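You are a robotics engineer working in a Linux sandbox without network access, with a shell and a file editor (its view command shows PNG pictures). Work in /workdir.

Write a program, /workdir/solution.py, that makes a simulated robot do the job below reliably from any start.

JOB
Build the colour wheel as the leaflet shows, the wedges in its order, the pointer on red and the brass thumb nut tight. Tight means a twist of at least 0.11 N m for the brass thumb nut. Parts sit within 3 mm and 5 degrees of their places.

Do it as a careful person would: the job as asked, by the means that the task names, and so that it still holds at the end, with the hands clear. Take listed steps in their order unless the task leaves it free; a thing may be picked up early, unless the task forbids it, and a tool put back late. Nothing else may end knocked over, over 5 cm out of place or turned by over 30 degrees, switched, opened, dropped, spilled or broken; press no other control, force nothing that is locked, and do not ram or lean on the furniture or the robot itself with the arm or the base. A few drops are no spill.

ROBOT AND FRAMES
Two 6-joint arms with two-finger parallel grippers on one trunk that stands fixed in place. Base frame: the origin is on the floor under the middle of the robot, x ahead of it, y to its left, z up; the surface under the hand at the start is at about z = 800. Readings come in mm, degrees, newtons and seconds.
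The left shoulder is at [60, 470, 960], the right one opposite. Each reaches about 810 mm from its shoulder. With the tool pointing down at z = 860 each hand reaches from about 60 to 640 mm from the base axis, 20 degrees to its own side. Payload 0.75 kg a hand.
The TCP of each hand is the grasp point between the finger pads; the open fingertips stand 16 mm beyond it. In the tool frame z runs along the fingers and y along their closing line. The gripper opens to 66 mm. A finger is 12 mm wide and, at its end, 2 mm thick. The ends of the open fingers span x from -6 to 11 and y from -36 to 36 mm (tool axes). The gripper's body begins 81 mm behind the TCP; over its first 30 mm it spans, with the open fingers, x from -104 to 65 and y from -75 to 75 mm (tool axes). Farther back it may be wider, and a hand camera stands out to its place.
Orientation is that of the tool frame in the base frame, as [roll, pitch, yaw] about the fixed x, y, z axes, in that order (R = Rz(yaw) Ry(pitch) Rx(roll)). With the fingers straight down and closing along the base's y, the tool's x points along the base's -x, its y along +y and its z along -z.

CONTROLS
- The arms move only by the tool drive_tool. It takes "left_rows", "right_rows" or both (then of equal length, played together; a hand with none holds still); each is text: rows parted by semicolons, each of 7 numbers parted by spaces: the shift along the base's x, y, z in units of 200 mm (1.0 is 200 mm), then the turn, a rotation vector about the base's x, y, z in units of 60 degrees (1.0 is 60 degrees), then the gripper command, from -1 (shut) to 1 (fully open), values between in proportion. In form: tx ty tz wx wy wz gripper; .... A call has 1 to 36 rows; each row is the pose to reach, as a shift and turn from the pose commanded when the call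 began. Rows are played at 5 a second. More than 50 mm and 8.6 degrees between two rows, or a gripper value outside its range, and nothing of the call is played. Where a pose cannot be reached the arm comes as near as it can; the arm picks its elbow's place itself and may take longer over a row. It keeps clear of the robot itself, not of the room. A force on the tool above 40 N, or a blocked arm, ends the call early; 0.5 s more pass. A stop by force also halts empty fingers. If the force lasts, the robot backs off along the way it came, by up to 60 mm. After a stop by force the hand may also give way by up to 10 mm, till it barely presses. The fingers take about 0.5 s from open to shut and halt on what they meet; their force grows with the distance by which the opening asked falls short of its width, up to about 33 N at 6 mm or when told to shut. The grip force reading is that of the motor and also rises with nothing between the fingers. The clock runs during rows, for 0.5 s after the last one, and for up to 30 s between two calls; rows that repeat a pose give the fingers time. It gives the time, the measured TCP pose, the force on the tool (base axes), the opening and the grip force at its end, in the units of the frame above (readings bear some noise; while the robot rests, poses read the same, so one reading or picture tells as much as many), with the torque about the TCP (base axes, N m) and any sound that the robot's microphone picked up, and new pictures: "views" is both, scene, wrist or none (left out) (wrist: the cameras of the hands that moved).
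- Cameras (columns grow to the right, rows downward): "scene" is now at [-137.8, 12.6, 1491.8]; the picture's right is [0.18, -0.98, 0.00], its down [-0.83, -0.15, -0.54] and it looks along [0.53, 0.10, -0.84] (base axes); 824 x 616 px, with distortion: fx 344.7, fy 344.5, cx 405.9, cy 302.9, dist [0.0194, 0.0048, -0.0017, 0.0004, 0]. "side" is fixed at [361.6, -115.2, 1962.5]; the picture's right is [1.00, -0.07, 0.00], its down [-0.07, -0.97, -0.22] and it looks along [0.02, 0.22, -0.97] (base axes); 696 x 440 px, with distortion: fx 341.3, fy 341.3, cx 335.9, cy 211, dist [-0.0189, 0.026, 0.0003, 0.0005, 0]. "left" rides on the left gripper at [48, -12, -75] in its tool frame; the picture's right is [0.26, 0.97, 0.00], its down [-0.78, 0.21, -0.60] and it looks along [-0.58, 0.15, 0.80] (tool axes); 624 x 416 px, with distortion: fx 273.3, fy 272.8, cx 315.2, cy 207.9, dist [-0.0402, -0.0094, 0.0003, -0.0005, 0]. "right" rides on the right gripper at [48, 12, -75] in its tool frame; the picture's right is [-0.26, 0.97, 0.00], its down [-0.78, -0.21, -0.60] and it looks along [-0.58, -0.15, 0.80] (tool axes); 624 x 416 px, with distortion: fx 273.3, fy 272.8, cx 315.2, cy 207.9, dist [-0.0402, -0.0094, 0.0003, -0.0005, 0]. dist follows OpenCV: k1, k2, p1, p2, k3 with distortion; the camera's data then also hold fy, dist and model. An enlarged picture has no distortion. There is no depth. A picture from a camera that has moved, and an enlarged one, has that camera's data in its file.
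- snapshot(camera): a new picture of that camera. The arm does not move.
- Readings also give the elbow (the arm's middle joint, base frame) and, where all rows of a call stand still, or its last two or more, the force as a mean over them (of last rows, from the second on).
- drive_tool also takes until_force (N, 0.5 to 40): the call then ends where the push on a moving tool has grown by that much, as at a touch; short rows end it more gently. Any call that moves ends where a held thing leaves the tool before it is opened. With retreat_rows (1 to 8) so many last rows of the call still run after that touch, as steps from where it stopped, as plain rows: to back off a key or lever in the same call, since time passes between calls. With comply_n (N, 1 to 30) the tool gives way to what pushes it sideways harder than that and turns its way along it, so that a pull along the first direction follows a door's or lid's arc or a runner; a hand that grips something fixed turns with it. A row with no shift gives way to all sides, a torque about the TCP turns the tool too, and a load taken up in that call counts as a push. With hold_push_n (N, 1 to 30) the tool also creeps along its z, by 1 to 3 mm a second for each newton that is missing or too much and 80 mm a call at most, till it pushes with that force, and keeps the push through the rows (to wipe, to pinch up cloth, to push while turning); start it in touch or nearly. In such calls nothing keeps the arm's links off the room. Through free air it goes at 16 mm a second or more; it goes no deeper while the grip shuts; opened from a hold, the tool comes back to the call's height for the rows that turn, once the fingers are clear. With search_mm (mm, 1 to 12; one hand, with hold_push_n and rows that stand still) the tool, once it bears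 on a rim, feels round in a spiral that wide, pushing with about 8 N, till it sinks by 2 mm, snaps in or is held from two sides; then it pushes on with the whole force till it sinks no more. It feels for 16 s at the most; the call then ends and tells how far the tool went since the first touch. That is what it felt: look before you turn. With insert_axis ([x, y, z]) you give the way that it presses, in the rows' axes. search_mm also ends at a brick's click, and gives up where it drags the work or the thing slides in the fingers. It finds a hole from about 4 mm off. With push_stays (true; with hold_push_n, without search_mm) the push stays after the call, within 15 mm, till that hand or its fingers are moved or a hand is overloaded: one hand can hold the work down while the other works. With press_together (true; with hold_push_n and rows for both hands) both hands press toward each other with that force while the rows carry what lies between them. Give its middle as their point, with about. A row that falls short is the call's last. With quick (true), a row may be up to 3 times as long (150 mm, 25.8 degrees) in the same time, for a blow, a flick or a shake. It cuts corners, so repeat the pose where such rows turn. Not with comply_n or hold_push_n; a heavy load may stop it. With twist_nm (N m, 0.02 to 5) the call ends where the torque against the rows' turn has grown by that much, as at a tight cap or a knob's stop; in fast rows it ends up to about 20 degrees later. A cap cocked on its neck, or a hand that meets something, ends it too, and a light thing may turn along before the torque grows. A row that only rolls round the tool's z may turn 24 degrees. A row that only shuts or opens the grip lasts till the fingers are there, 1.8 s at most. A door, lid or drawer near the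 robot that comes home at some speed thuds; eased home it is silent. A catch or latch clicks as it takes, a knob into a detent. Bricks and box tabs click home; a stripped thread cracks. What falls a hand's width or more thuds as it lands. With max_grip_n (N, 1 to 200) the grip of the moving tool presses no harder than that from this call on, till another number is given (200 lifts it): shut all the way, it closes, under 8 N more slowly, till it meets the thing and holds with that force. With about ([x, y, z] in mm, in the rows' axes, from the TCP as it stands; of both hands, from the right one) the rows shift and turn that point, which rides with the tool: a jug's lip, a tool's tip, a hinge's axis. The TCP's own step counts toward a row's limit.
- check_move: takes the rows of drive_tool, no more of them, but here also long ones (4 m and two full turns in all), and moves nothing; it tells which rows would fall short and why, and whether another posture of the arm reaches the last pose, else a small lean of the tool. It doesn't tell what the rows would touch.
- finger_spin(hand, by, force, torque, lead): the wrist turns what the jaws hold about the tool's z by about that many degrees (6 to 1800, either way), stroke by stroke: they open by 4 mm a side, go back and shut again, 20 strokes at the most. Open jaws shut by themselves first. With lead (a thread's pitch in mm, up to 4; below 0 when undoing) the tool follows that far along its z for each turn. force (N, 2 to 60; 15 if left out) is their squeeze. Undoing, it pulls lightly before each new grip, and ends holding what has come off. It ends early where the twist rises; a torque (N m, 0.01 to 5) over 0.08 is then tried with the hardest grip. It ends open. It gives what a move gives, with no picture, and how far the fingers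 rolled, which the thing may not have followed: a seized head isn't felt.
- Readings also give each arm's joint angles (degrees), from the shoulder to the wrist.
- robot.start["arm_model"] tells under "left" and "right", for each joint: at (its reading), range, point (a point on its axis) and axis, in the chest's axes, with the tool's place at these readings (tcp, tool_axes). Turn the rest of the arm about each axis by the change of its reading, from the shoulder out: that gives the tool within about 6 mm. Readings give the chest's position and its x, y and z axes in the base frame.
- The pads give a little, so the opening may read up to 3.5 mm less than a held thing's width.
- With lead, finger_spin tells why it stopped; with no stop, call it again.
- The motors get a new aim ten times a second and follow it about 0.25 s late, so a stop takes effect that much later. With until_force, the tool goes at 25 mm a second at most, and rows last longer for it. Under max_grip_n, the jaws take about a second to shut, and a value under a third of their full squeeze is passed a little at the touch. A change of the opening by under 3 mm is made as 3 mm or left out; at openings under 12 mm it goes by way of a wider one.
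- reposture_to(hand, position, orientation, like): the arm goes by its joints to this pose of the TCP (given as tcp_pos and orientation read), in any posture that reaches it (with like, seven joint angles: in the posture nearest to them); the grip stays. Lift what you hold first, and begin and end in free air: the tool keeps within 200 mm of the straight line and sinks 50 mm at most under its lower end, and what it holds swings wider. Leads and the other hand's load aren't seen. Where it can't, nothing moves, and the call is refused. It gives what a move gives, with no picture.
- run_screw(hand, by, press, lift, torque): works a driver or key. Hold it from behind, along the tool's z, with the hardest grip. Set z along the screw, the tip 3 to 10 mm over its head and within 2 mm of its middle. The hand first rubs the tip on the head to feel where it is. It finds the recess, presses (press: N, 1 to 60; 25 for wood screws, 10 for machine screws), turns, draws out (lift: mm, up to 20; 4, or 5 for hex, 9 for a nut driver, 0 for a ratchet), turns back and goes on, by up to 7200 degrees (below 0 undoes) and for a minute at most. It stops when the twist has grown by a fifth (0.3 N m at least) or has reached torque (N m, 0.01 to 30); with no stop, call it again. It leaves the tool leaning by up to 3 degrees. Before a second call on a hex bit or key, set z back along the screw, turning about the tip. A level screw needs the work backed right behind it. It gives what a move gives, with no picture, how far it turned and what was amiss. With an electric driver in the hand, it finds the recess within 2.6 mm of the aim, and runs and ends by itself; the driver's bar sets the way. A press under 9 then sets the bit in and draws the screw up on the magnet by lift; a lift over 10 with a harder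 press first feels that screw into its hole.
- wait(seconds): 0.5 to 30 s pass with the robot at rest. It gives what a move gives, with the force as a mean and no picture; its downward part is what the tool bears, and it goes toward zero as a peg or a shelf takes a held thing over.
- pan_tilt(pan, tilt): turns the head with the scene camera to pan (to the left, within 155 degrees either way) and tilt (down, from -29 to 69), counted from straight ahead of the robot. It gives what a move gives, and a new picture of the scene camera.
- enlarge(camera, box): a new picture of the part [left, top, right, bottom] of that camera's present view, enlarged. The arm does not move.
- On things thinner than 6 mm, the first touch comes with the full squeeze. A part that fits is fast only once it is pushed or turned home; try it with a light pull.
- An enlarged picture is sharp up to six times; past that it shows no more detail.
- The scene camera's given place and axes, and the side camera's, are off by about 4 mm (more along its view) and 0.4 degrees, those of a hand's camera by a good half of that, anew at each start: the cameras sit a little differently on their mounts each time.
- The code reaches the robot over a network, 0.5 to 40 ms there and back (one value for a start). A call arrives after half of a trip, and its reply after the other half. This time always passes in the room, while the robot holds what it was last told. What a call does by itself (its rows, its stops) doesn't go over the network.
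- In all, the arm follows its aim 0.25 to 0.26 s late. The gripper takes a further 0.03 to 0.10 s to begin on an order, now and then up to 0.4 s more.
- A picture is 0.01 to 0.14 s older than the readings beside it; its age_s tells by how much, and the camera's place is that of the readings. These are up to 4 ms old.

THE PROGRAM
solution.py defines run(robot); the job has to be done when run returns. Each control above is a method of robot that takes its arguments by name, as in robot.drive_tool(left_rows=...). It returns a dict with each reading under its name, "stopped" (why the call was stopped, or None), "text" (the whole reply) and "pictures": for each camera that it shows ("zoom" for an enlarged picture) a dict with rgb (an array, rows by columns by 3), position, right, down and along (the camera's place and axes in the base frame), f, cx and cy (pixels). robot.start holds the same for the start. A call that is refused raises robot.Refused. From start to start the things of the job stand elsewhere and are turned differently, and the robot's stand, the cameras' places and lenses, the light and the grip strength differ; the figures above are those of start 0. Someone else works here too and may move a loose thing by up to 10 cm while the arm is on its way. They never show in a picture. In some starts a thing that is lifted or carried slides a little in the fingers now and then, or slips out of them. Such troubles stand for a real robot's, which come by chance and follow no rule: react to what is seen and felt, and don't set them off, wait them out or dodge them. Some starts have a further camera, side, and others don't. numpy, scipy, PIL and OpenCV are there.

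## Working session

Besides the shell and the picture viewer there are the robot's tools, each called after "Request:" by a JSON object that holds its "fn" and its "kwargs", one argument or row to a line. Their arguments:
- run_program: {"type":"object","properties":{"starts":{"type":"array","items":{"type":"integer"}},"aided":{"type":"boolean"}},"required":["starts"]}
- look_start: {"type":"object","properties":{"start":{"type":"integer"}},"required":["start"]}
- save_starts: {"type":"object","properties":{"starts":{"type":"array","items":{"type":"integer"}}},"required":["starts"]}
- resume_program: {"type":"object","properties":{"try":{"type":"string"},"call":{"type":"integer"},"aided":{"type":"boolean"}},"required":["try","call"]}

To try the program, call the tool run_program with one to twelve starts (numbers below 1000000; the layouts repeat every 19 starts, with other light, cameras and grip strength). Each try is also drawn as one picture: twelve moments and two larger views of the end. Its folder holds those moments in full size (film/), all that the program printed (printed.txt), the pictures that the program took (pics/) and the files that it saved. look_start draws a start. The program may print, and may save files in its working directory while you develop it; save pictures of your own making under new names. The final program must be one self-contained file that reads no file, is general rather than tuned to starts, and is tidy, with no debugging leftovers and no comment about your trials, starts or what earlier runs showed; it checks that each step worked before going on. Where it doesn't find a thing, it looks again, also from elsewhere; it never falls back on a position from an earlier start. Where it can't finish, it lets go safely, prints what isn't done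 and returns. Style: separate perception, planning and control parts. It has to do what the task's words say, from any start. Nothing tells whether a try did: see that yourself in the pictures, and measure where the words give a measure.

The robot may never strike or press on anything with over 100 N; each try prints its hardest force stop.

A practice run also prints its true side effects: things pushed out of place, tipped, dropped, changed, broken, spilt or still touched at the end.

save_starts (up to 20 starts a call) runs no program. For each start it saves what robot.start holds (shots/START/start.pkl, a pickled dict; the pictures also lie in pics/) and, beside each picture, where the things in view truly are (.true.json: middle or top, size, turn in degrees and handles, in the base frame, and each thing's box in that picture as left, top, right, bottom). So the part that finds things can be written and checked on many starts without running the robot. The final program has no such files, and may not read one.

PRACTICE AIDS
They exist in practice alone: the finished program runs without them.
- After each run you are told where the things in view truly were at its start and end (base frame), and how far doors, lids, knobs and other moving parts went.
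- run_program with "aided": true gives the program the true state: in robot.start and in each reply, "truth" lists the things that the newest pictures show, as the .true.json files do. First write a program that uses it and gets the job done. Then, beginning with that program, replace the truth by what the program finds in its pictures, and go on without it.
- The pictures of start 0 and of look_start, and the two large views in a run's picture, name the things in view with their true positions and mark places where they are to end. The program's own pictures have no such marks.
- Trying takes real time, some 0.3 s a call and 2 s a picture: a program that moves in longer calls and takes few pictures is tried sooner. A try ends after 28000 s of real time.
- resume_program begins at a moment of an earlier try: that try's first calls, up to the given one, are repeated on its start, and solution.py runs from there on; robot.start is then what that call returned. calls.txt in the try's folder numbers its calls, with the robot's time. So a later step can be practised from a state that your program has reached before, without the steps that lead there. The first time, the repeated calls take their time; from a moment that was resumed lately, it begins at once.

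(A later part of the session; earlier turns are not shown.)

```bash
cd /workdir/runs; for d in 015_*; do echo == $d; grep -E "TROUBLE|STOP|SOUND|END|Error|board|mount" $d/log.txt | cut -c1-200 | head -24; done
```

```text
== 015_start0
board [413.4  78.1 803.9] 0.19289435808470706 0.6664447170048009
mount 0.4668278 [-2.1 -1.4  1.5]
mount 0.5088836 [-0.6  0.   5.3]
TROUBLE the pink wedge did not go into its pocket
board [413.   85.8 804.4] 0.18714816742346865 0.6538730027543833
TROUBLE the pink wedge did not go into its pocket
board [413.   86.3 804.5] 0.0872844559684809 0.6608239574856977
TROUBLE the pink wedge did not go into its pocket
board [413.   86.2 804.6] 0.11474836647209188 0.6616772471198886
TROUBLE the pink wedge did not go into its pocket
board [413.1  86.2 804.5] 0.09994991032976284 0.6648546345420393
TROUBLE the pink wedge did not go into its pocket
board [413.1  86.1 804.5] 0.11169319804133777 0.6720554470578243
TROUBLE the pink wedge did not go into its pocket
board [413.   86.  804.6] 0.10654450996124057 0.670777972760606
TROUBLE the pointer is not held so that it reaches its place
board [413.2  86.  804.4] 0.13217448571552234 0.6689081649991075
   STOP 520 drive_tool stopped in row 9 (left hand): the torque grew by the amount asked; the commanded pose is now the measured one
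END undone [] cpu 60
== 015_start17
board [315.7 -25.2 804.7] -0.023249219089962074 0.701603605609682
mount 0.5241767 [-1.4 -0.2 -0. ]
mount 0.52071327 [-0.8  0.   4.1]
   STOP 350 drive_tool stopped in row 11 (left hand): the torque grew by the amount asked; the commanded pose is now the measured one
   STOP 400 drive_tool stopped in row 3 (left hand): the torque grew by the amount asked; the commanded pose is now the measured one
END undone [] cpu 30
== 015_start2
board [411.3 -83.2 803.4] 0.0712568946236709 0.6200669733778587
mount 0.53033584 [-0.9 -1.4 -0. ]
mount 0.50031155 [ 0.   1.2 -0.5]
   STOP 205 drive_tool stopped in row 15 (right hand): the held thing left the tool; the commanded pose is now the measured one
TROUBLE the right arm stopped early: stopped in row 15 (right hand): the held thing left the tool; the commanded pose is now the measured one
board [411.2 -82.8 803.5] 0.034259505672511945 0.665395168337509
TROUBLE the base is not where it was
board [403.8 -78.3 804.4] -1.9633027221288277 0.4289582269639825
   STOP 329 drive_tool stopped in row 7 (right hand): the held thing left the tool; the commanded pose is now the measured one
TROUBLE the right arm stopped early: stopped in row 7 (right hand): the held thing left the tool; the commanded pose is now the measured one
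board [404.1 -78.3 804.5] -2.0133634100924995 0.41686496373602994
   STOP 510 drive_tool stopped in row 10 (right hand): the torque grew by the amount asked; the commanded pose is now the measured one
END undone [] cpu 55
== 015_start4
board [529.1 -30.5 805.5] -0.28751116504657503 0.4285606984934853
mount 0.54766375 [ 2.5 -0.3 -5.2]
mount 0.4522783 [ 2.8  0.7 -4. ]
   STOP 94 drive_tool stopped in row 36 (left hand): the held thing left the tool; the commanded pose is now the measured one
TROUBLE the left arm stopped early: stopped in row 36 (left hand): the held thing left the tool; the commanded pose is now the measured one
board [512.3 -30.8 804.7] -1.697434473925249 0.4320204173020588
TROUBLE the teal is no longer where it was
board [512.3 -31.  804.5] -1.6109580696410717 0.4370554004836299
TROUBLE the fingers missed the pointer
board [519.6 -32.7 805.1] 0.058698998538369115 0.6396028015989682
   STOP 387 drive_tool stopped in row 3 (right hand): the force on the tool passed its limit at 40 N (the readings are from after the stop); the commanded pose is now the measured one
TROUBLE the right arm stopped early: stopped in row 3 (right hand): the force on the tool passed its limit at 40 N (the readings are from after the stop); the commanded pose is now the measured one
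board [528.8 -34.1 805.7] 0.38180693445822944 0.4537755481750743
   STOP 404 drive_tool stopped in row 3 (right hand): the force on the tool passed its limit at 40 N (the readings are from after the stop); the commanded pose is now the measured one
TROUBLE the right arm stopped early: stopped in row 3 (right hand): the force on the tool passed its limit at 40 N (the readings are from after the stop); the commanded pose is now the measured one
board [524.8 -28.9 804.8] 0.037310302028146225 0.42266506108246155
   STOP 423 drive_tool stopped in row 1 (right hand): the force on the tool passed its limit at 49 N (the readings are from after the stop); the commanded pose is now the measured one
TROUBLE the right arm stopped early: stopped in row 1 (right hand): the force on the tool passed its limit at 49 N (the readings are from after the stop); the commanded pose is now the measured one
board [524.6 -29.2 804.9] 0.06502094202687303 0.4139052308495316
   STOP 510 drive_tool stopped in row 7 (left hand): the held thing left the tool; the commanded pose is now the measured one
TROUBLE the left arm stopped early: stopped in row 7 (left hand): the held thing left the tool; the commanded pose is now the measured one
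board [524.5 -29.1 804.8] 0.06499034389298874 0.4085085230259584
END undone ['put on the nut', 'tighten the nut'] cpu 104
== 015_start6
board [376.9   3.1 804.7] 0.5353398419175293 0.4091199448190027
mount 0.5434786 [-0.8  2.   0.3]
mount 0.5731694 [ 1.  -1.6  1. ]
   STOP 375 drive_tool stopped in row 9 (left hand): the torque grew by the amount asked; the commanded pose is now the measured one
END undone [] cpu 32
== 015_start7
board [323.6 -79.2 805.8] -0.5880064824140876 0.5175728330618029
mount 0.53155714 [3.1 3.4 1.8]
mount 0.5381881 [-0.9 -1.2  1.7]
   STOP 191 drive_tool stopped in row 7 (left hand): the held thing left the tool; the commanded pose is now the measured one
TROUBLE the left arm stopped early: stopped in row 7 (left hand): the held thing left the tool; the commanded pose is now the measured one
board [323.5 -79.8 805.9] -0.49093474566226025 0.44362723371566176
   STOP 308 drive_tool stopped in row 7 (left hand): the held thing left the tool; the commanded pose is now the measured one
TROUBLE the left arm stopped early: stopped in row 7 (left hand): the held thing left the tool; the commanded pose is now the measured one
board [323.6 -79.8 805.7] -0.4980704076626393 0.42719039228809313
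   STOP 421 drive_tool stopped in row 14 (right hand): the torque grew by the amount asked; the commanded pose is now the measured one
END undone [] cpu 38
```

```bash
cd /workdir; ls dev runs | head -100; wc -l dev/*.py | tail -40; cat dev/build.sh
```

```text
dev:
a_geom.py
armdata.pkl
b_shapes.py
build.sh
c_track.py
d_find.py
dbg.py
e1.py
e2.py
e3.py
e4.py
e_hand.py
e_hand2.py
k_kin.py
k_kin_old.py
lib.py
meas.py
mont.py
old
p_plan.py
q_arm.py
r_job.py
t1.py
t10.py
t11.py
t12.py
t13.py
t14.py
t2.py
t3.py
t4.py
t5.py
t6.py
t7.py
t8.py
t9.py
x0.py
x1.py
x2.py
x3.py
x4.py
x5.py
x6.py
y0.py
z_run.py

runs:
002_start4
003_start6
004_start7
005_start19
005_start20
005_start31
005_start32
006_start7
007_start6
007_start7
008_start4
008_start6
008_start7
009_start6
010_start6
011_start17
011_start18
011_start6
012_start6
013_start6
014_start6
015_start0
015_start17
015_start2
015_start4
015_start6
015_start7
   126 dev/d_find.py
    77 dev/dbg.py
    34 dev/e1.py
    18 dev/e2.py
    27 dev/e3.py
    17 dev/e4.py
    31 dev/e_hand.py
    87 dev/e_hand2.py
   107 dev/k_kin.py
    69 dev/k_kin_old.py
    22 dev/lib.py
    21 dev/meas.py
     9 dev/mont.py
   313 dev/p_plan.py
   197 dev/q_arm.py
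   578 dev/r_job.py
    12 dev/t1.py
    25 dev/t10.py
    22 dev/t11.py
    23 dev/t12.py
    28 dev/t13.py
    10 dev/t14.py
    54 dev/t2.py
    17 dev/t3.py
    15 dev/t4.py
    37 dev/t5.py
    22 dev/t6.py
    22 dev/t7.py
    15 dev/t8.py
    10 dev/t9.py
    47 dev/x0.py
    63 dev/x1.py
    20 dev/x2.py
     6 dev/x3.py
    35 dev/x4.py
    44 dev/x5.py
    15 dev/x6.py
     6 dev/y0.py
     6 dev/z_run.py
  2927 total
#!/bin/bash
cd /workdir/dev; cat a_geom.py b_shapes.py c_track.py d_find.py e_hand.py e_hand2.py k_kin.py p_plan.py q_arm.py r_job.py dbg.py "$@" > ../solution.py; python3 -m py_compile ../solution.py
```

```bash
cd /workdir/dev; cat r_job.py
```

```text
# =============================================================================
# Control: going to look
# =============================================================================

class Station:
    """The robot at the bench: moves one arm at a time, and keeps the scene up to date."""

    def __init__(self, robot):
        self.robot = robot
        self.scene = Scene()
        self.arms = [Arm(robot, "left"), Arm(robot, "right")]
        self.busy = None
        self.load = self.held = None
        self.calibrated = []

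    def travel(self, arm, goal):
        if self.busy is not arm:
            self.park()
        self.busy = arm
        points = [apply(finger, FINGER.corners) for finger in finger_poses(np.eye(4), arm.gap)]
        points.append(BODY.corners)
        if self.load:
            points.append(apply(self.held, self.load.solid.corners))
        obstacles = [] if self.scene.tray is None else self.scene.obstacles(but=self.load)
        goal = arm.kin.within_reach(goal, 9.0)
        arm.follow(route(arm.kin, arm.tool, goal, np.vstack(points), obstacles), 30.0)

    def park(self):
        """Take the working arm out of the way of the head and the other arm."""
        if self.busy:
            self.travel(self.busy, shift(260, 520 * self.busy.side, 1090) @ DOWN)
        if not self.load:
            self.busy = None

    def look_from_above(self, arm, point, height):
        toward = bearing(point - arm.kin.shoulder)
        self.travel(arm, shift(point - height / 2 * heading(toward) + height * UP) @ turn_z(toward) @ DOWN)
        return arm.look()

    # --- with the head ------------------------------------------------------

    def look_ahead(self, pan=0):
        self.park()
        return View(self.robot.pan_tilt(pan=pan, tilt=50)["pictures"]["scene"])

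    def zoom(self, head, middle, half_size):
        corners = [middle + np.multiply(half_size, signs) for signs in itertools.product((-1, 1), repeat=3)]
        return View(self.robot.enlarge(camera="scene", box=head.box(corners))["pictures"]["zoom"])

    def tray_guesses(self, head):
        if self.scene.tray is not None:
            yield self.scene.tray
        yield detect_tray(head)
        if self.scene.tray is not None:
            view = self.zoom(head, self.scene.tray[:3, 3], (220, 220, 0))
            yield fit_flat(view, self.scene.wheel(), self.scene.tray, 120, range(-40, 41, 5)).pose

    def find_tray(self):
        """Find the tray with the head; gives the whole view, a close one and the tray's pose in it."""
        for pan in (0, 20, -20):
            head = self.look_ahead(pan)
            for guess in self.tray_guesses(head):
                view = self.zoom(head, guess[:3, 3] + 15 * UP, (115, 115, 15))
                fit = fit_flat(view, self.scene.wheel(), guess, 20, range(-15, 16, 3))
                LOG("wheel", self, view, fit)
                if fit.support > 0.55:
                    self.note_tray(flattened(fit.pose, BOARD_Z + PLATE))
                    return head, view, fit.pose
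        raise Trouble("the base is not to be seen")

    def note_tray(self, tray):
        if self.scene.tray is not None:
            move, rotvec = difference(tray, self.scene.tray)
            if np.linalg.norm(move) > 3.0 or np.linalg.norm(rotvec) > 1.5:
                self.calibrated = []
        self.scene.tray = tray

    def survey(self):
        """Find the tray, the board and the loose parts with the head."""
        scene = self.scene
        head = self.find_tray()[0]
        if scene.board is None:
            scene.board = shift(*scene.tray[:2, 3], BOARD_Z - BOARD_SIZE[2] / 2)
        view = self.zoom(head, scene.board[:3, 3], (150, 450, 0))
        fit = fit_flat(view, Model([(None, BOARD, np.eye(4))], [(TRAY, scene.tray)]), scene.board, 60, (-2, 0, 2))
        LOG("say", "board", fit.pose[:3, 3], yaw_of(fit.pose), fit.support)
        if fit.support > 0.45:
            scene.board = flattened(fit.pose, scene.board[2, 3])
        views = [self.zoom(head, apply(scene.board, [20, 270 * side, 0]), (160, 210, 0)) for side in (1, -1)]
        for part in scene.parts:
            if part.on_tray is None and part is not self.load:
                merit, fit = max((detect(view, part, scene) for view in views), key=lambda found: found[0])
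                LOG("survey", part, merit, fit)
                if merit > 0.6:
                    part.pose = fit.pose

    # --- with a hand --------------------------------------------------------

    def find_camera(self, arm):
        """Find how the hand's camera sits, from its view of the fingers against the bare bench."""
        best = 0.0
        for x, y in ((-40, 540), (0, 470), (-40, 600)):
            self.travel(arm, shift(self.scene.board[0, 3] + x, y * arm.side, 900) @ DOWN)
            mount, score = find_mount([arm.look()], arm.given_mount, arm.gap)
            LOG("say", "mount", score, (mount - arm.given_mount)[:3, 3])
            if score > best:
                arm.mount, best = mount, score
            if score > 0.42:
                return

    def calibrate(self, arm):
        """Find where the hand truly is, from a view of the whole tray."""
        if arm not in self.calibrated:
            self.see_tray(arm, self.look_from_above(arm, self.scene.tray[:3, 3], 120), windows=(25,))
            self.calibrated.append(arm)

    def see_tray(self, arm, view, covers=(), windows=(8, 20)):
        covers = list(covers) + ([(self.load.solid, arm.tool @ self.held)] if self.load else [])
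        for window in windows:
            fit = track_tray(view, self.scene, covers, window)
            LOG("tray", self, arm, view, fit, covers)
            if fit.support > 0.55 and fit.count >= 25:
                arm.kin.calibrate(arm.read, self.scene.tray @ inverse(fit.pose) @ arm.tool)
                return arm.place(view)
        self.calibrated = []
        raise Trouble("the base is not where it was")

    def see_part(self, arm, part, window):
        """Look at a loose part; gives how it differs from what was believed, or None."""
        view = arm.look(part.pose[:3, 3] if part.solid is NUT else None, window + 18)
        merit, fit = track_part(view, part, part.pose, window)
        LOG("part", arm, view, part, merit, fit)
        if merit < 0.5:
            return None
        moved = same_way_round(part, fit.pose, part.pose) @ inverse(part.pose)
        part.pose = moved @ part.pose
        return moved

    def see_neighbours(self, arm, part, offset):
        """Look at the loose parts around one; those out of sight are taken to be off as it was."""
        near = [other for other in self.scene.parts if other is not part and other.on_tray is None
                and other.pose is not None and np.linalg.norm((other.pose - part.pose)[:3, 3]) < 115]
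        view = arm.look() if near else None
        for other in near:
            merit, fit = track_part(view, other, shift(offset) @ other.pose, 14.0)
            LOG("say", "  neighbour", other.name, round(merit, 2), (fit.pose - other.pose)[:3, 3], offset)
            other.pose = fit.pose if merit > 0.62 else shift(offset) @ other.pose

    def see_load(self, arm, view=None, search=False):
        if view is None or self.load.solid is NUT:
            view = arm.look((arm.tool @ self.held)[:3, 3] if self.load.solid is NUT else None, 24)
        merit, fit = track_held(view, self.load, arm.tool, self.held, search)
        LOG("held", self, arm, view, merit, fit)
        if merit > 0.35:
            self.held = fit.pose
        return merit > 0.35

    def lookouts(self, near):
        """Pictures in which a missing part may show: from nearby, from the head, from all over."""
        if self.busy and np.linalg.norm(self.busy.tool[:2, 3] - near[:2]) < 150:
            yield self.busy.look()
            yield self.look_from_above(self.busy, near, 140)
        middles = [apply(self.scene.board, [30, y, 10]) for y in (-520, -260, 0, 260, 520)]
        middles.sort(key=lambda middle: np.linalg.norm(middle - near))
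        head = self.look_ahead()
        for middle in middles:
            yield self.zoom(head, middle, (190, 180, 0))
        for middle in middles:
            arm = min(self.arms, key=lambda arm: np.linalg.norm(arm.kin.shoulder - middle))
            for aside in (-65, 65):
                yield self.look_from_above(arm, middle + [0, aside, 0], 150)

    def sightings(self, part):
        """Poses at which a part may be, the likeliest first."""
        near = (self.scene.board if part.pose is None else part.pose)[:3, 3]
        if part.pose is not None:
            yield part.pose
        for view in self.lookouts(near):
            merit, fit = detect(view, part, self.scene)
            if merit < 0.72:
                merit, fit = max((merit, fit), detect(view, part, self.scene, thorough=True),
                                 key=lambda found: found[0])
            LOG("sighting", view, part, merit, fit)
            if merit > 0.55:
                yield fit.pose


# =============================================================================
# Control: the job
# =============================================================================

MOST_STEPS = 110
MOST_PICKS = 12
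POINTER_PLAY = 2.8
RUNNING_GRIP = 16
STROKE = 310.0
TIGHT_READING = 0.22


class Job(Station):
    """Builds the wheel step by step, choosing each step from what has been seen."""

    def __init__(self, robot):
        super().__init__(robot)
        self.hub, self.pointer, self.nut = self.scene.parts[-3:]
        self.picks = {part.name: 0 for part in self.scene.parts}
        self.ready = self.inspected = self.tight = self.troubled = False

    def next_step(self):
        missing = [part for part in self.scene.parts if part.on_tray is None]
        if self.troubled:
            return self.recover
        if not self.ready:
            return self.get_ready
        if self.load:
            return self.place
        if self.pointer_askew():
            return self.align_pointer
        if missing and (missing[0] is not self.hub or self.inspected):
            return lambda: self.pick(missing[0])
        if not missing and not self.tight:
            return self.tighten
        return None if self.inspected else self.inspect

    def build(self):
        for _ in range(MOST_STEPS):
            step = self.next_step()
            if step is None or max(self.picks.values()) > MOST_PICKS:
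                return
            LOG("step", self, step)
            try:
                step()
            except (Trouble, self.robot.Refused) as trouble:
                print(f"Trying again: {trouble}")
                LOG("trouble", trouble)
                self.troubled = True

    def undone(self):
        jobs = [f"put on the {part.name}" for part in self.scene.parts if part.on_tray is None]
        jobs += ["turn the pointer to red"] * self.pointer_askew()
        jobs += ["tighten the nut"] * (not self.tight)
        return jobs or ["check the wheel"] * (not self.inspected)

    def pointer_askew(self):
        place = self.pointer.on_tray
        return place is not None and bool(abs(yaw_of(place)) > POINTER_PLAY)

    def get_ready(self):
        for arm in self.arms:
            arm.regain_aim()
            self.busy = arm
            self.park()
        self.survey()
        for arm in self.arms:
            self.find_camera(arm)
            self.calibrate(arm)
        self.ready = True

    def inspect(self):
        """Check with the head that everything on the tray is in its place."""
        _, view, tray = self.find_tray()
        self.inspected = True
        for part in self.scene.parts:
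            covered = part is self.hub and self.pointer.on_tray is not None
            if part.on_tray is not None and not covered:
                self.note_place(part, seen_on_tray(view, self.scene, part, tray))
                self.inspected &= part.on_tray is not None

    def note_place(self, part, place):
        if place is None:
            part.pose = self.scene.pose_of(part)
        part.on_tray = place

    # --- when something has gone wrong --------------------------------------

    def get_clear(self):
        """Lift the working hand off whatever it touches, with its load if it still has that."""
        arm = self.busy
        if self.load and arm.gap < 3.0:
            self.load.pose, self.load = arm.tool @ self.held, None
            print("A part has slipped from the fingers.")
        if not self.load and arm.grip < 0 and arm.gap > 3.0:
            arm.set_gap(arm.gap + 10)
        arm.rise(35)
        if not arm.aim_known:
            arm.regain_aim()
        if not self.load:
            arm.set_gap(FULL_GAP)

    def recover(self):
        if self.busy:
            self.get_clear()
            if self.load and not self.see_load(self.busy, search=True):
                self.shed()
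        if self.ready:
            self.survey()
        self.troubled = self.inspected = False

    def shed(self):
        """Put down what the fingers hold, on the nearest free spot, however it lies in them."""
        arm, part = self.busy, self.load
        spot = Planner(self.scene, self.arms, part).free_spot(arm)
        tool = arm.kin.within_reach(shift(*spot[:2], BOARD_Z + TIP_Z + 14) @ turn_z(yaw_of(arm.tool @ DOWN)) @ DOWN)
        self.travel(arm, shift(45 * UP) @ tool)
        arm.line(tool, 4.0, free=False)
        self.let_go(arm, 20, 45)

    def leave(self):
        """Let go safely and take the hands away."""
        for _ in range(3):
            try:
                if self.busy and self.troubled:
                    self.get_clear()
                if self.load:
                    self.shed()
                return self.park()
            except (Trouble, self.robot.Refused):
                self.troubled = True

    # --- picking ------------------------------------------------------------

    def close_in(self, part):
        """Bring a hand over the part and look; gives the step that takes it, or None."""
        for _ in range(3):
            step = Planner(self.scene, self.arms, part).from_rest()
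            LOG("plan", part, step)
            if step.arm is None:
                return None
            self.travel(step.arm, step.take @ shift(0, 0, -55))
            before = part.pose[:3, 3]
            if self.see_part(step.arm, part, 22.0) is None:
                return None
            self.see_neighbours(step.arm, part, part.pose[:3, 3] - before)
            again = Planner(self.scene, self.arms, part).picking(step.arm, step.grasp, part.pose)
            if again.cost < step.cost + 1.5 and np.linalg.norm(difference(again.take, step.take)[1]) < 35:
                break
        return again if again.arm else None

    def pick(self, part):
        self.picks[part.name] += 1
        for part.pose in self.sightings(part):
            step = self.close_in(part)
            if step:
                return self.grasp(part, step)
        self.picks[part.name] += MOST_PICKS // 3
        raise Trouble(f"the {part.name} is not to be found within reach")

    def grasp(self, part, step):
        arm = step.arm
        arm.line(arm.kin.within_reach(step.take @ shift(0, 0, -24), 9.0))
        moved = self.see_part(arm, part, 6.0)
        if moved is None:
            raise Trouble(f"the {part.name} is no longer where it was")
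        take = shift(apply(moved, step.take[:3, 3]) - step.take[:3, 3]) @ step.take
        if step.gap < FULL_GAP - 3:
            arm.set_gap(step.gap)
        arm.line(take, 5.0)
        arm.settle(take, 1.2, 2)
        LOG("at", arm, take)
        arm.shut()
        LOG("shut", arm, step.grasp.width)
        if abs(arm.gap - step.grasp.width + 1.5) > 5:
            arm.set_gap(step.gap)
            raise Trouble(f"the fingers missed the {part.name}")
        self.load, self.held = part, inverse(step.grasp.tool)
        arm.rise(25)
        if not self.see_load(arm, search=True):
            raise Trouble(f"the {part.name} is not in the fingers as it should be")

    # --- placing ------------------------------------------------------------

    def place(self):
        arm, part = self.busy, self.load
        step = Planner(self.scene, self.arms, part).from_hand(arm, Grasp(inverse(self.held), arm.gap))
        LOG("plan", part, step)
        if step.arm is None:
            return self.shed()
        if step.spot is not None:
            return self.set_down(arm, step.spot)
        self.calibrate(arm)
        self.inspected = False
        {WEDGE: self.insert_wedge, NUT: self.start_nut}.get(part.solid, self.stack)(arm, step)

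    def let_go(self, arm, play, height):
        arm.set_gap(arm.gap + play)
        self.load.pose, self.load = arm.tool @ self.held, None
        arm.rise(height)
        arm.set_gap(FULL_GAP)

    def set_down(self, arm, spot):
        part, tool = self.load, spot @ inverse(self.held)
        self.travel(arm, shift(24 * UP) @ tool)
        arm.line(shift(-1.0 * UP) @ tool, 5.0, free=False)
        self.let_go(arm, 14, 35)
        part.pose = levelled(spot)
        part.pose[2, 3] += BOARD_Z - part.solid.lowest(part.pose)

    def tool_for(self, entry):
        """Where the tool is when its load is at that pose relative to its seat."""
        return self.scene.tray @ self.load.seat @ entry @ inverse(self.held)

    def line_up(self, arm, entry, tolerance):
        """Look at the tray and the load, and bring the load to that pose relative to its seat."""
        view, before = arm.look(), self.held
        if not self.see_load(arm, view) or np.linalg.norm(difference(self.held, before)[1]) > 12:
            raise Trouble(f"the {self.load.name} has slid in the fingers")
        self.see_tray(arm, view)
        goal = self.tool_for(entry)
        if arm.kin.spare_reach(goal) < 3:
            raise Trouble(f"the {self.load.name} is not held so that it reaches its place")
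        arm.line(goal, 4.0)
        arm.settle(goal, tolerance)
        LOG("at", arm, goal)

    def press_to(self, arm, entry, speed=3.0):
        """Move the load in touch with the tray; gives by how much it stays too high."""
        goal = self.tool_for(entry)
        arm.line(goal, speed, free=False)
        LOG("at", arm, goal)
        return (arm.tool @ self.held - goal @ self.held)[2, 3]

    def insert_wedge(self, arm, step):
        """Narrow end down into the wide part of the pocket, slide inward, then lay it flat."""
        part, tilt = self.load, tilt_of(step.entry)
        self.travel(arm, self.tool_for(wedge_entry(tilt, ENTRY_PLAY, 32)))
        self.line_up(arm, wedge_entry(tilt, ENTRY_PLAY, 10), 1.2)
        self.line_up(arm, wedge_entry(tilt, ENTRY_PLAY, 8.5), 1.0)
        self.press_to(arm, wedge_entry(tilt, ENTRY_PLAY, -0.5))
        self.press_to(arm, wedge_entry(tilt, -1.0, -0.5), 2.0)
        flattest = next((angle for angle in np.arange(0.0, tilt)
                         if arm.kin.spare_reach(self.tool_for(wedge_entry(angle))) > 8), tilt)
        if self.press_to(arm, wedge_entry(flattest, -0.8, -1.0)) > 8.0:
            raise Trouble(f"the {part.name} wedge did not go into its pocket")
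        self.let_go(arm, 9, 35)
        self.check_seat(arm, part)

    def lower_over_post(self, arm, entry, ledges):
        """Lower the load past ledges of the post, feeling round where it catches on one."""
        bottom = self.load.solid.lowest(self.load.seat)
        top = POST_TOP - bottom
        self.travel(arm, self.tool_for(shift(0, 0, top + 18) @ entry))
        self.line_up(arm, shift(0, 0, top + 4.5) @ entry, 1.1)
        self.line_up(arm, shift(0, 0, top + 3.5) @ entry, 0.7)
        for ledge in ledges:
            below = shift(0, 0, ledge - 8.0 - bottom)
            offsets = [np.zeros(3)] + [radius * heading(a) for radius in (1.3, 2.4) for a in range(0, 360, 60)]
            if all(self.press_to(arm, shift(offset) @ below @ entry) > 5.5 for offset in offsets):
                raise Trouble(f"the {self.load.name} caught on the post")

    def stack(self, arm, step):
        part = self.load
        self.lower_over_post(arm, step.entry, (POST_TOP, POST_SHOULDER))
        if self.press_to(arm, step.entry) > 6.0:
            raise Trouble(f"the {part.name} did not go all the way down")
        self.let_go(arm, 9, POST_TOP - part.seat[2, 3] + 20)
        self.check_seat(arm, part)

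    def check_seat(self, arm, part):
        view = arm.look()
        self.see_tray(arm, view, [(part.solid, self.scene.tray @ part.seat)])
        part.on_tray = seen_on_tray(view, self.scene, part, self.scene.tray)
        if part.on_tray is None:
            print(f"The {part.name} does not sit in its place.")

    def align_pointer(self):
        """Turn the pointer toward red by shutting the fingers around its tip."""
        if self.tight:
            self.loosen()
        self.inspected = False
        yaw = yaw_of(self.pointer.on_tray)
        wanted = turn_z(yaw - np.clip(yaw, -24, 24)) @ self.pointer.seat
        step = Planner(self.scene, self.arms, self.pointer).nudging(self.scene.tray @ wanted)
        if step.arm is None:
            raise Trouble("the pointer's tip is out of reach")
        arm = step.arm
        self.calibrate(arm)
        self.travel(arm, step.take @ shift(0, 0, -36))
        self.see_tray(arm, arm.look())
        arm.line(step.take, 4.0)
        arm.settle(step.take, 0.7, weights=(1, 1, 1, 0.4, 0.4, 0.4))
        arm.shut(10)
        arm.set_gap(26)
        arm.rise(40)
        arm.set_gap(FULL_GAP)
        self.pointer.on_tray = wanted
        self.check_seat(arm, self.pointer)

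    # --- the nut ------------------------------------------------------------

    def start_nut(self, arm, step):
        """Set the nut on the post and give it its first part of a turn."""
        self.lower_over_post(arm, step.entry, (POST_TOP,))
        down = shift(0, 0, THREAD_LENGTH - 2.0) @ step.entry
        turning = [self.tool_for(down @ turn_z(-angle)) for angle in np.arange(0, step.sweep + 1, 7.5)]
        self.load, self.nut.on_tray = None, shift(0, 0, THREAD_LENGTH) @ self.nut.seat
        arm.follow(turning, 30.0, free=False)
        self.release_nut(arm)

    def nut_height(self):
        return self.nut.on_tray[2, 3] - self.nut.seat[2, 3]

    def nut_grasp(self, arm, wrist, pad_x):
        middle = self.scene.pose_of(self.nut)[:3, 3]
        return upright_over(arm.kin, middle, wrist) @ shift(-pad_x, 0, 3.8 - TIP_Z)

    def grip_nut(self, wrist, pad_x, force):
        """Take the nut on the post, with the wrist's axis through it; gives the arm."""
        arm = min(self.arms, key=lambda arm: lean_of(self.nut_grasp(arm, 0, 0)) - 3 * (arm is self.busy))
        goal = self.nut_grasp(arm, wrist, pad_x)
        move, _ = difference(goal, arm.tool)
        if np.linalg.norm(move) < 14 and angle_between(goal[:3, 2], arm.tool[:3, 2]) < 6:
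            arm.roll_to(wrist)
        else:
            self.calibrate(arm)
            self.travel(arm, shift(26 * UP) @ goal)
            arm.set_gap(38)
        view = arm.look()
        self.see_tray(arm, view)
        self.note_place(self.nut, seen_on_tray(view, self.scene, self.nut, self.scene.tray))
        if self.nut.on_tray is None:
            raise Trouble("the nut is not on the post")
        goal = self.nut_grasp(arm, wrist, pad_x)
        arm.line(shift(0.8 * UP) @ goal, 4.0)
        arm.settle(goal, 1.0, 4, weights=(1, 1, 0.9, 0.4, 0.4, 0.05))
        LOG("at", arm, goal)
        arm.shut(force)
        if abs(arm.gap - 2 * NUT_RADIUS + 1) > 3:
            raise Trouble("the fingers missed the nut")
        return arm

    def release_nut(self, arm):
        if arm.aim_known:
            arm.bear(-8.0)
        arm.set_gap(37)
        arm.rise(4.5)
        if not arm.aim_known:
            arm.rise(20)
            arm.regain_aim()

    def tighten(self):
        """Run the nut down stroke by stroke, pressing lightly so that the base stays put."""
        self.inspected = False
        for _ in range(16):
            arm = self.grip_nut(-155, 0.8, RUNNING_GRIP)
            arm.bear(-1.0 - 0.35 * lean_of(arm.tool))
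            LOG("nut", arm, "start")
            seated = arm.wind(STROKE, 0.09)
            LOG("nut", arm, "end")
            self.release_nut(arm)
            if seated and self.nut_height() < 3.5 and self.prove_tight():
                self.tight = True
                arm.rise(30)
                return arm.set_gap(FULL_GAP)
        raise Trouble("the nut does not get tight")

    def prove_tight(self):
        """With the hardest grip, turn on in small steps until the wrist bears the wanted twist."""
        arm = self.grip_nut(-15, 2.5, 200)
        arm.bear(6.0)
        tight = False
        for _ in range(9):
            arm.roll(2.5, 8)
            tight = arm.twist() > TIGHT_READING
            if tight:
                break
        self.release_nut(arm)
        return tight

    def loosen(self):
        arm = self.grip_nut(45, 1.5, 200)
        arm.bear(6.0)
        self.tight = False
        arm.roll(-90, 8)
        self.release_nut(arm)
        arm.rise(30)
        arm.set_gap(FULL_GAP)
```

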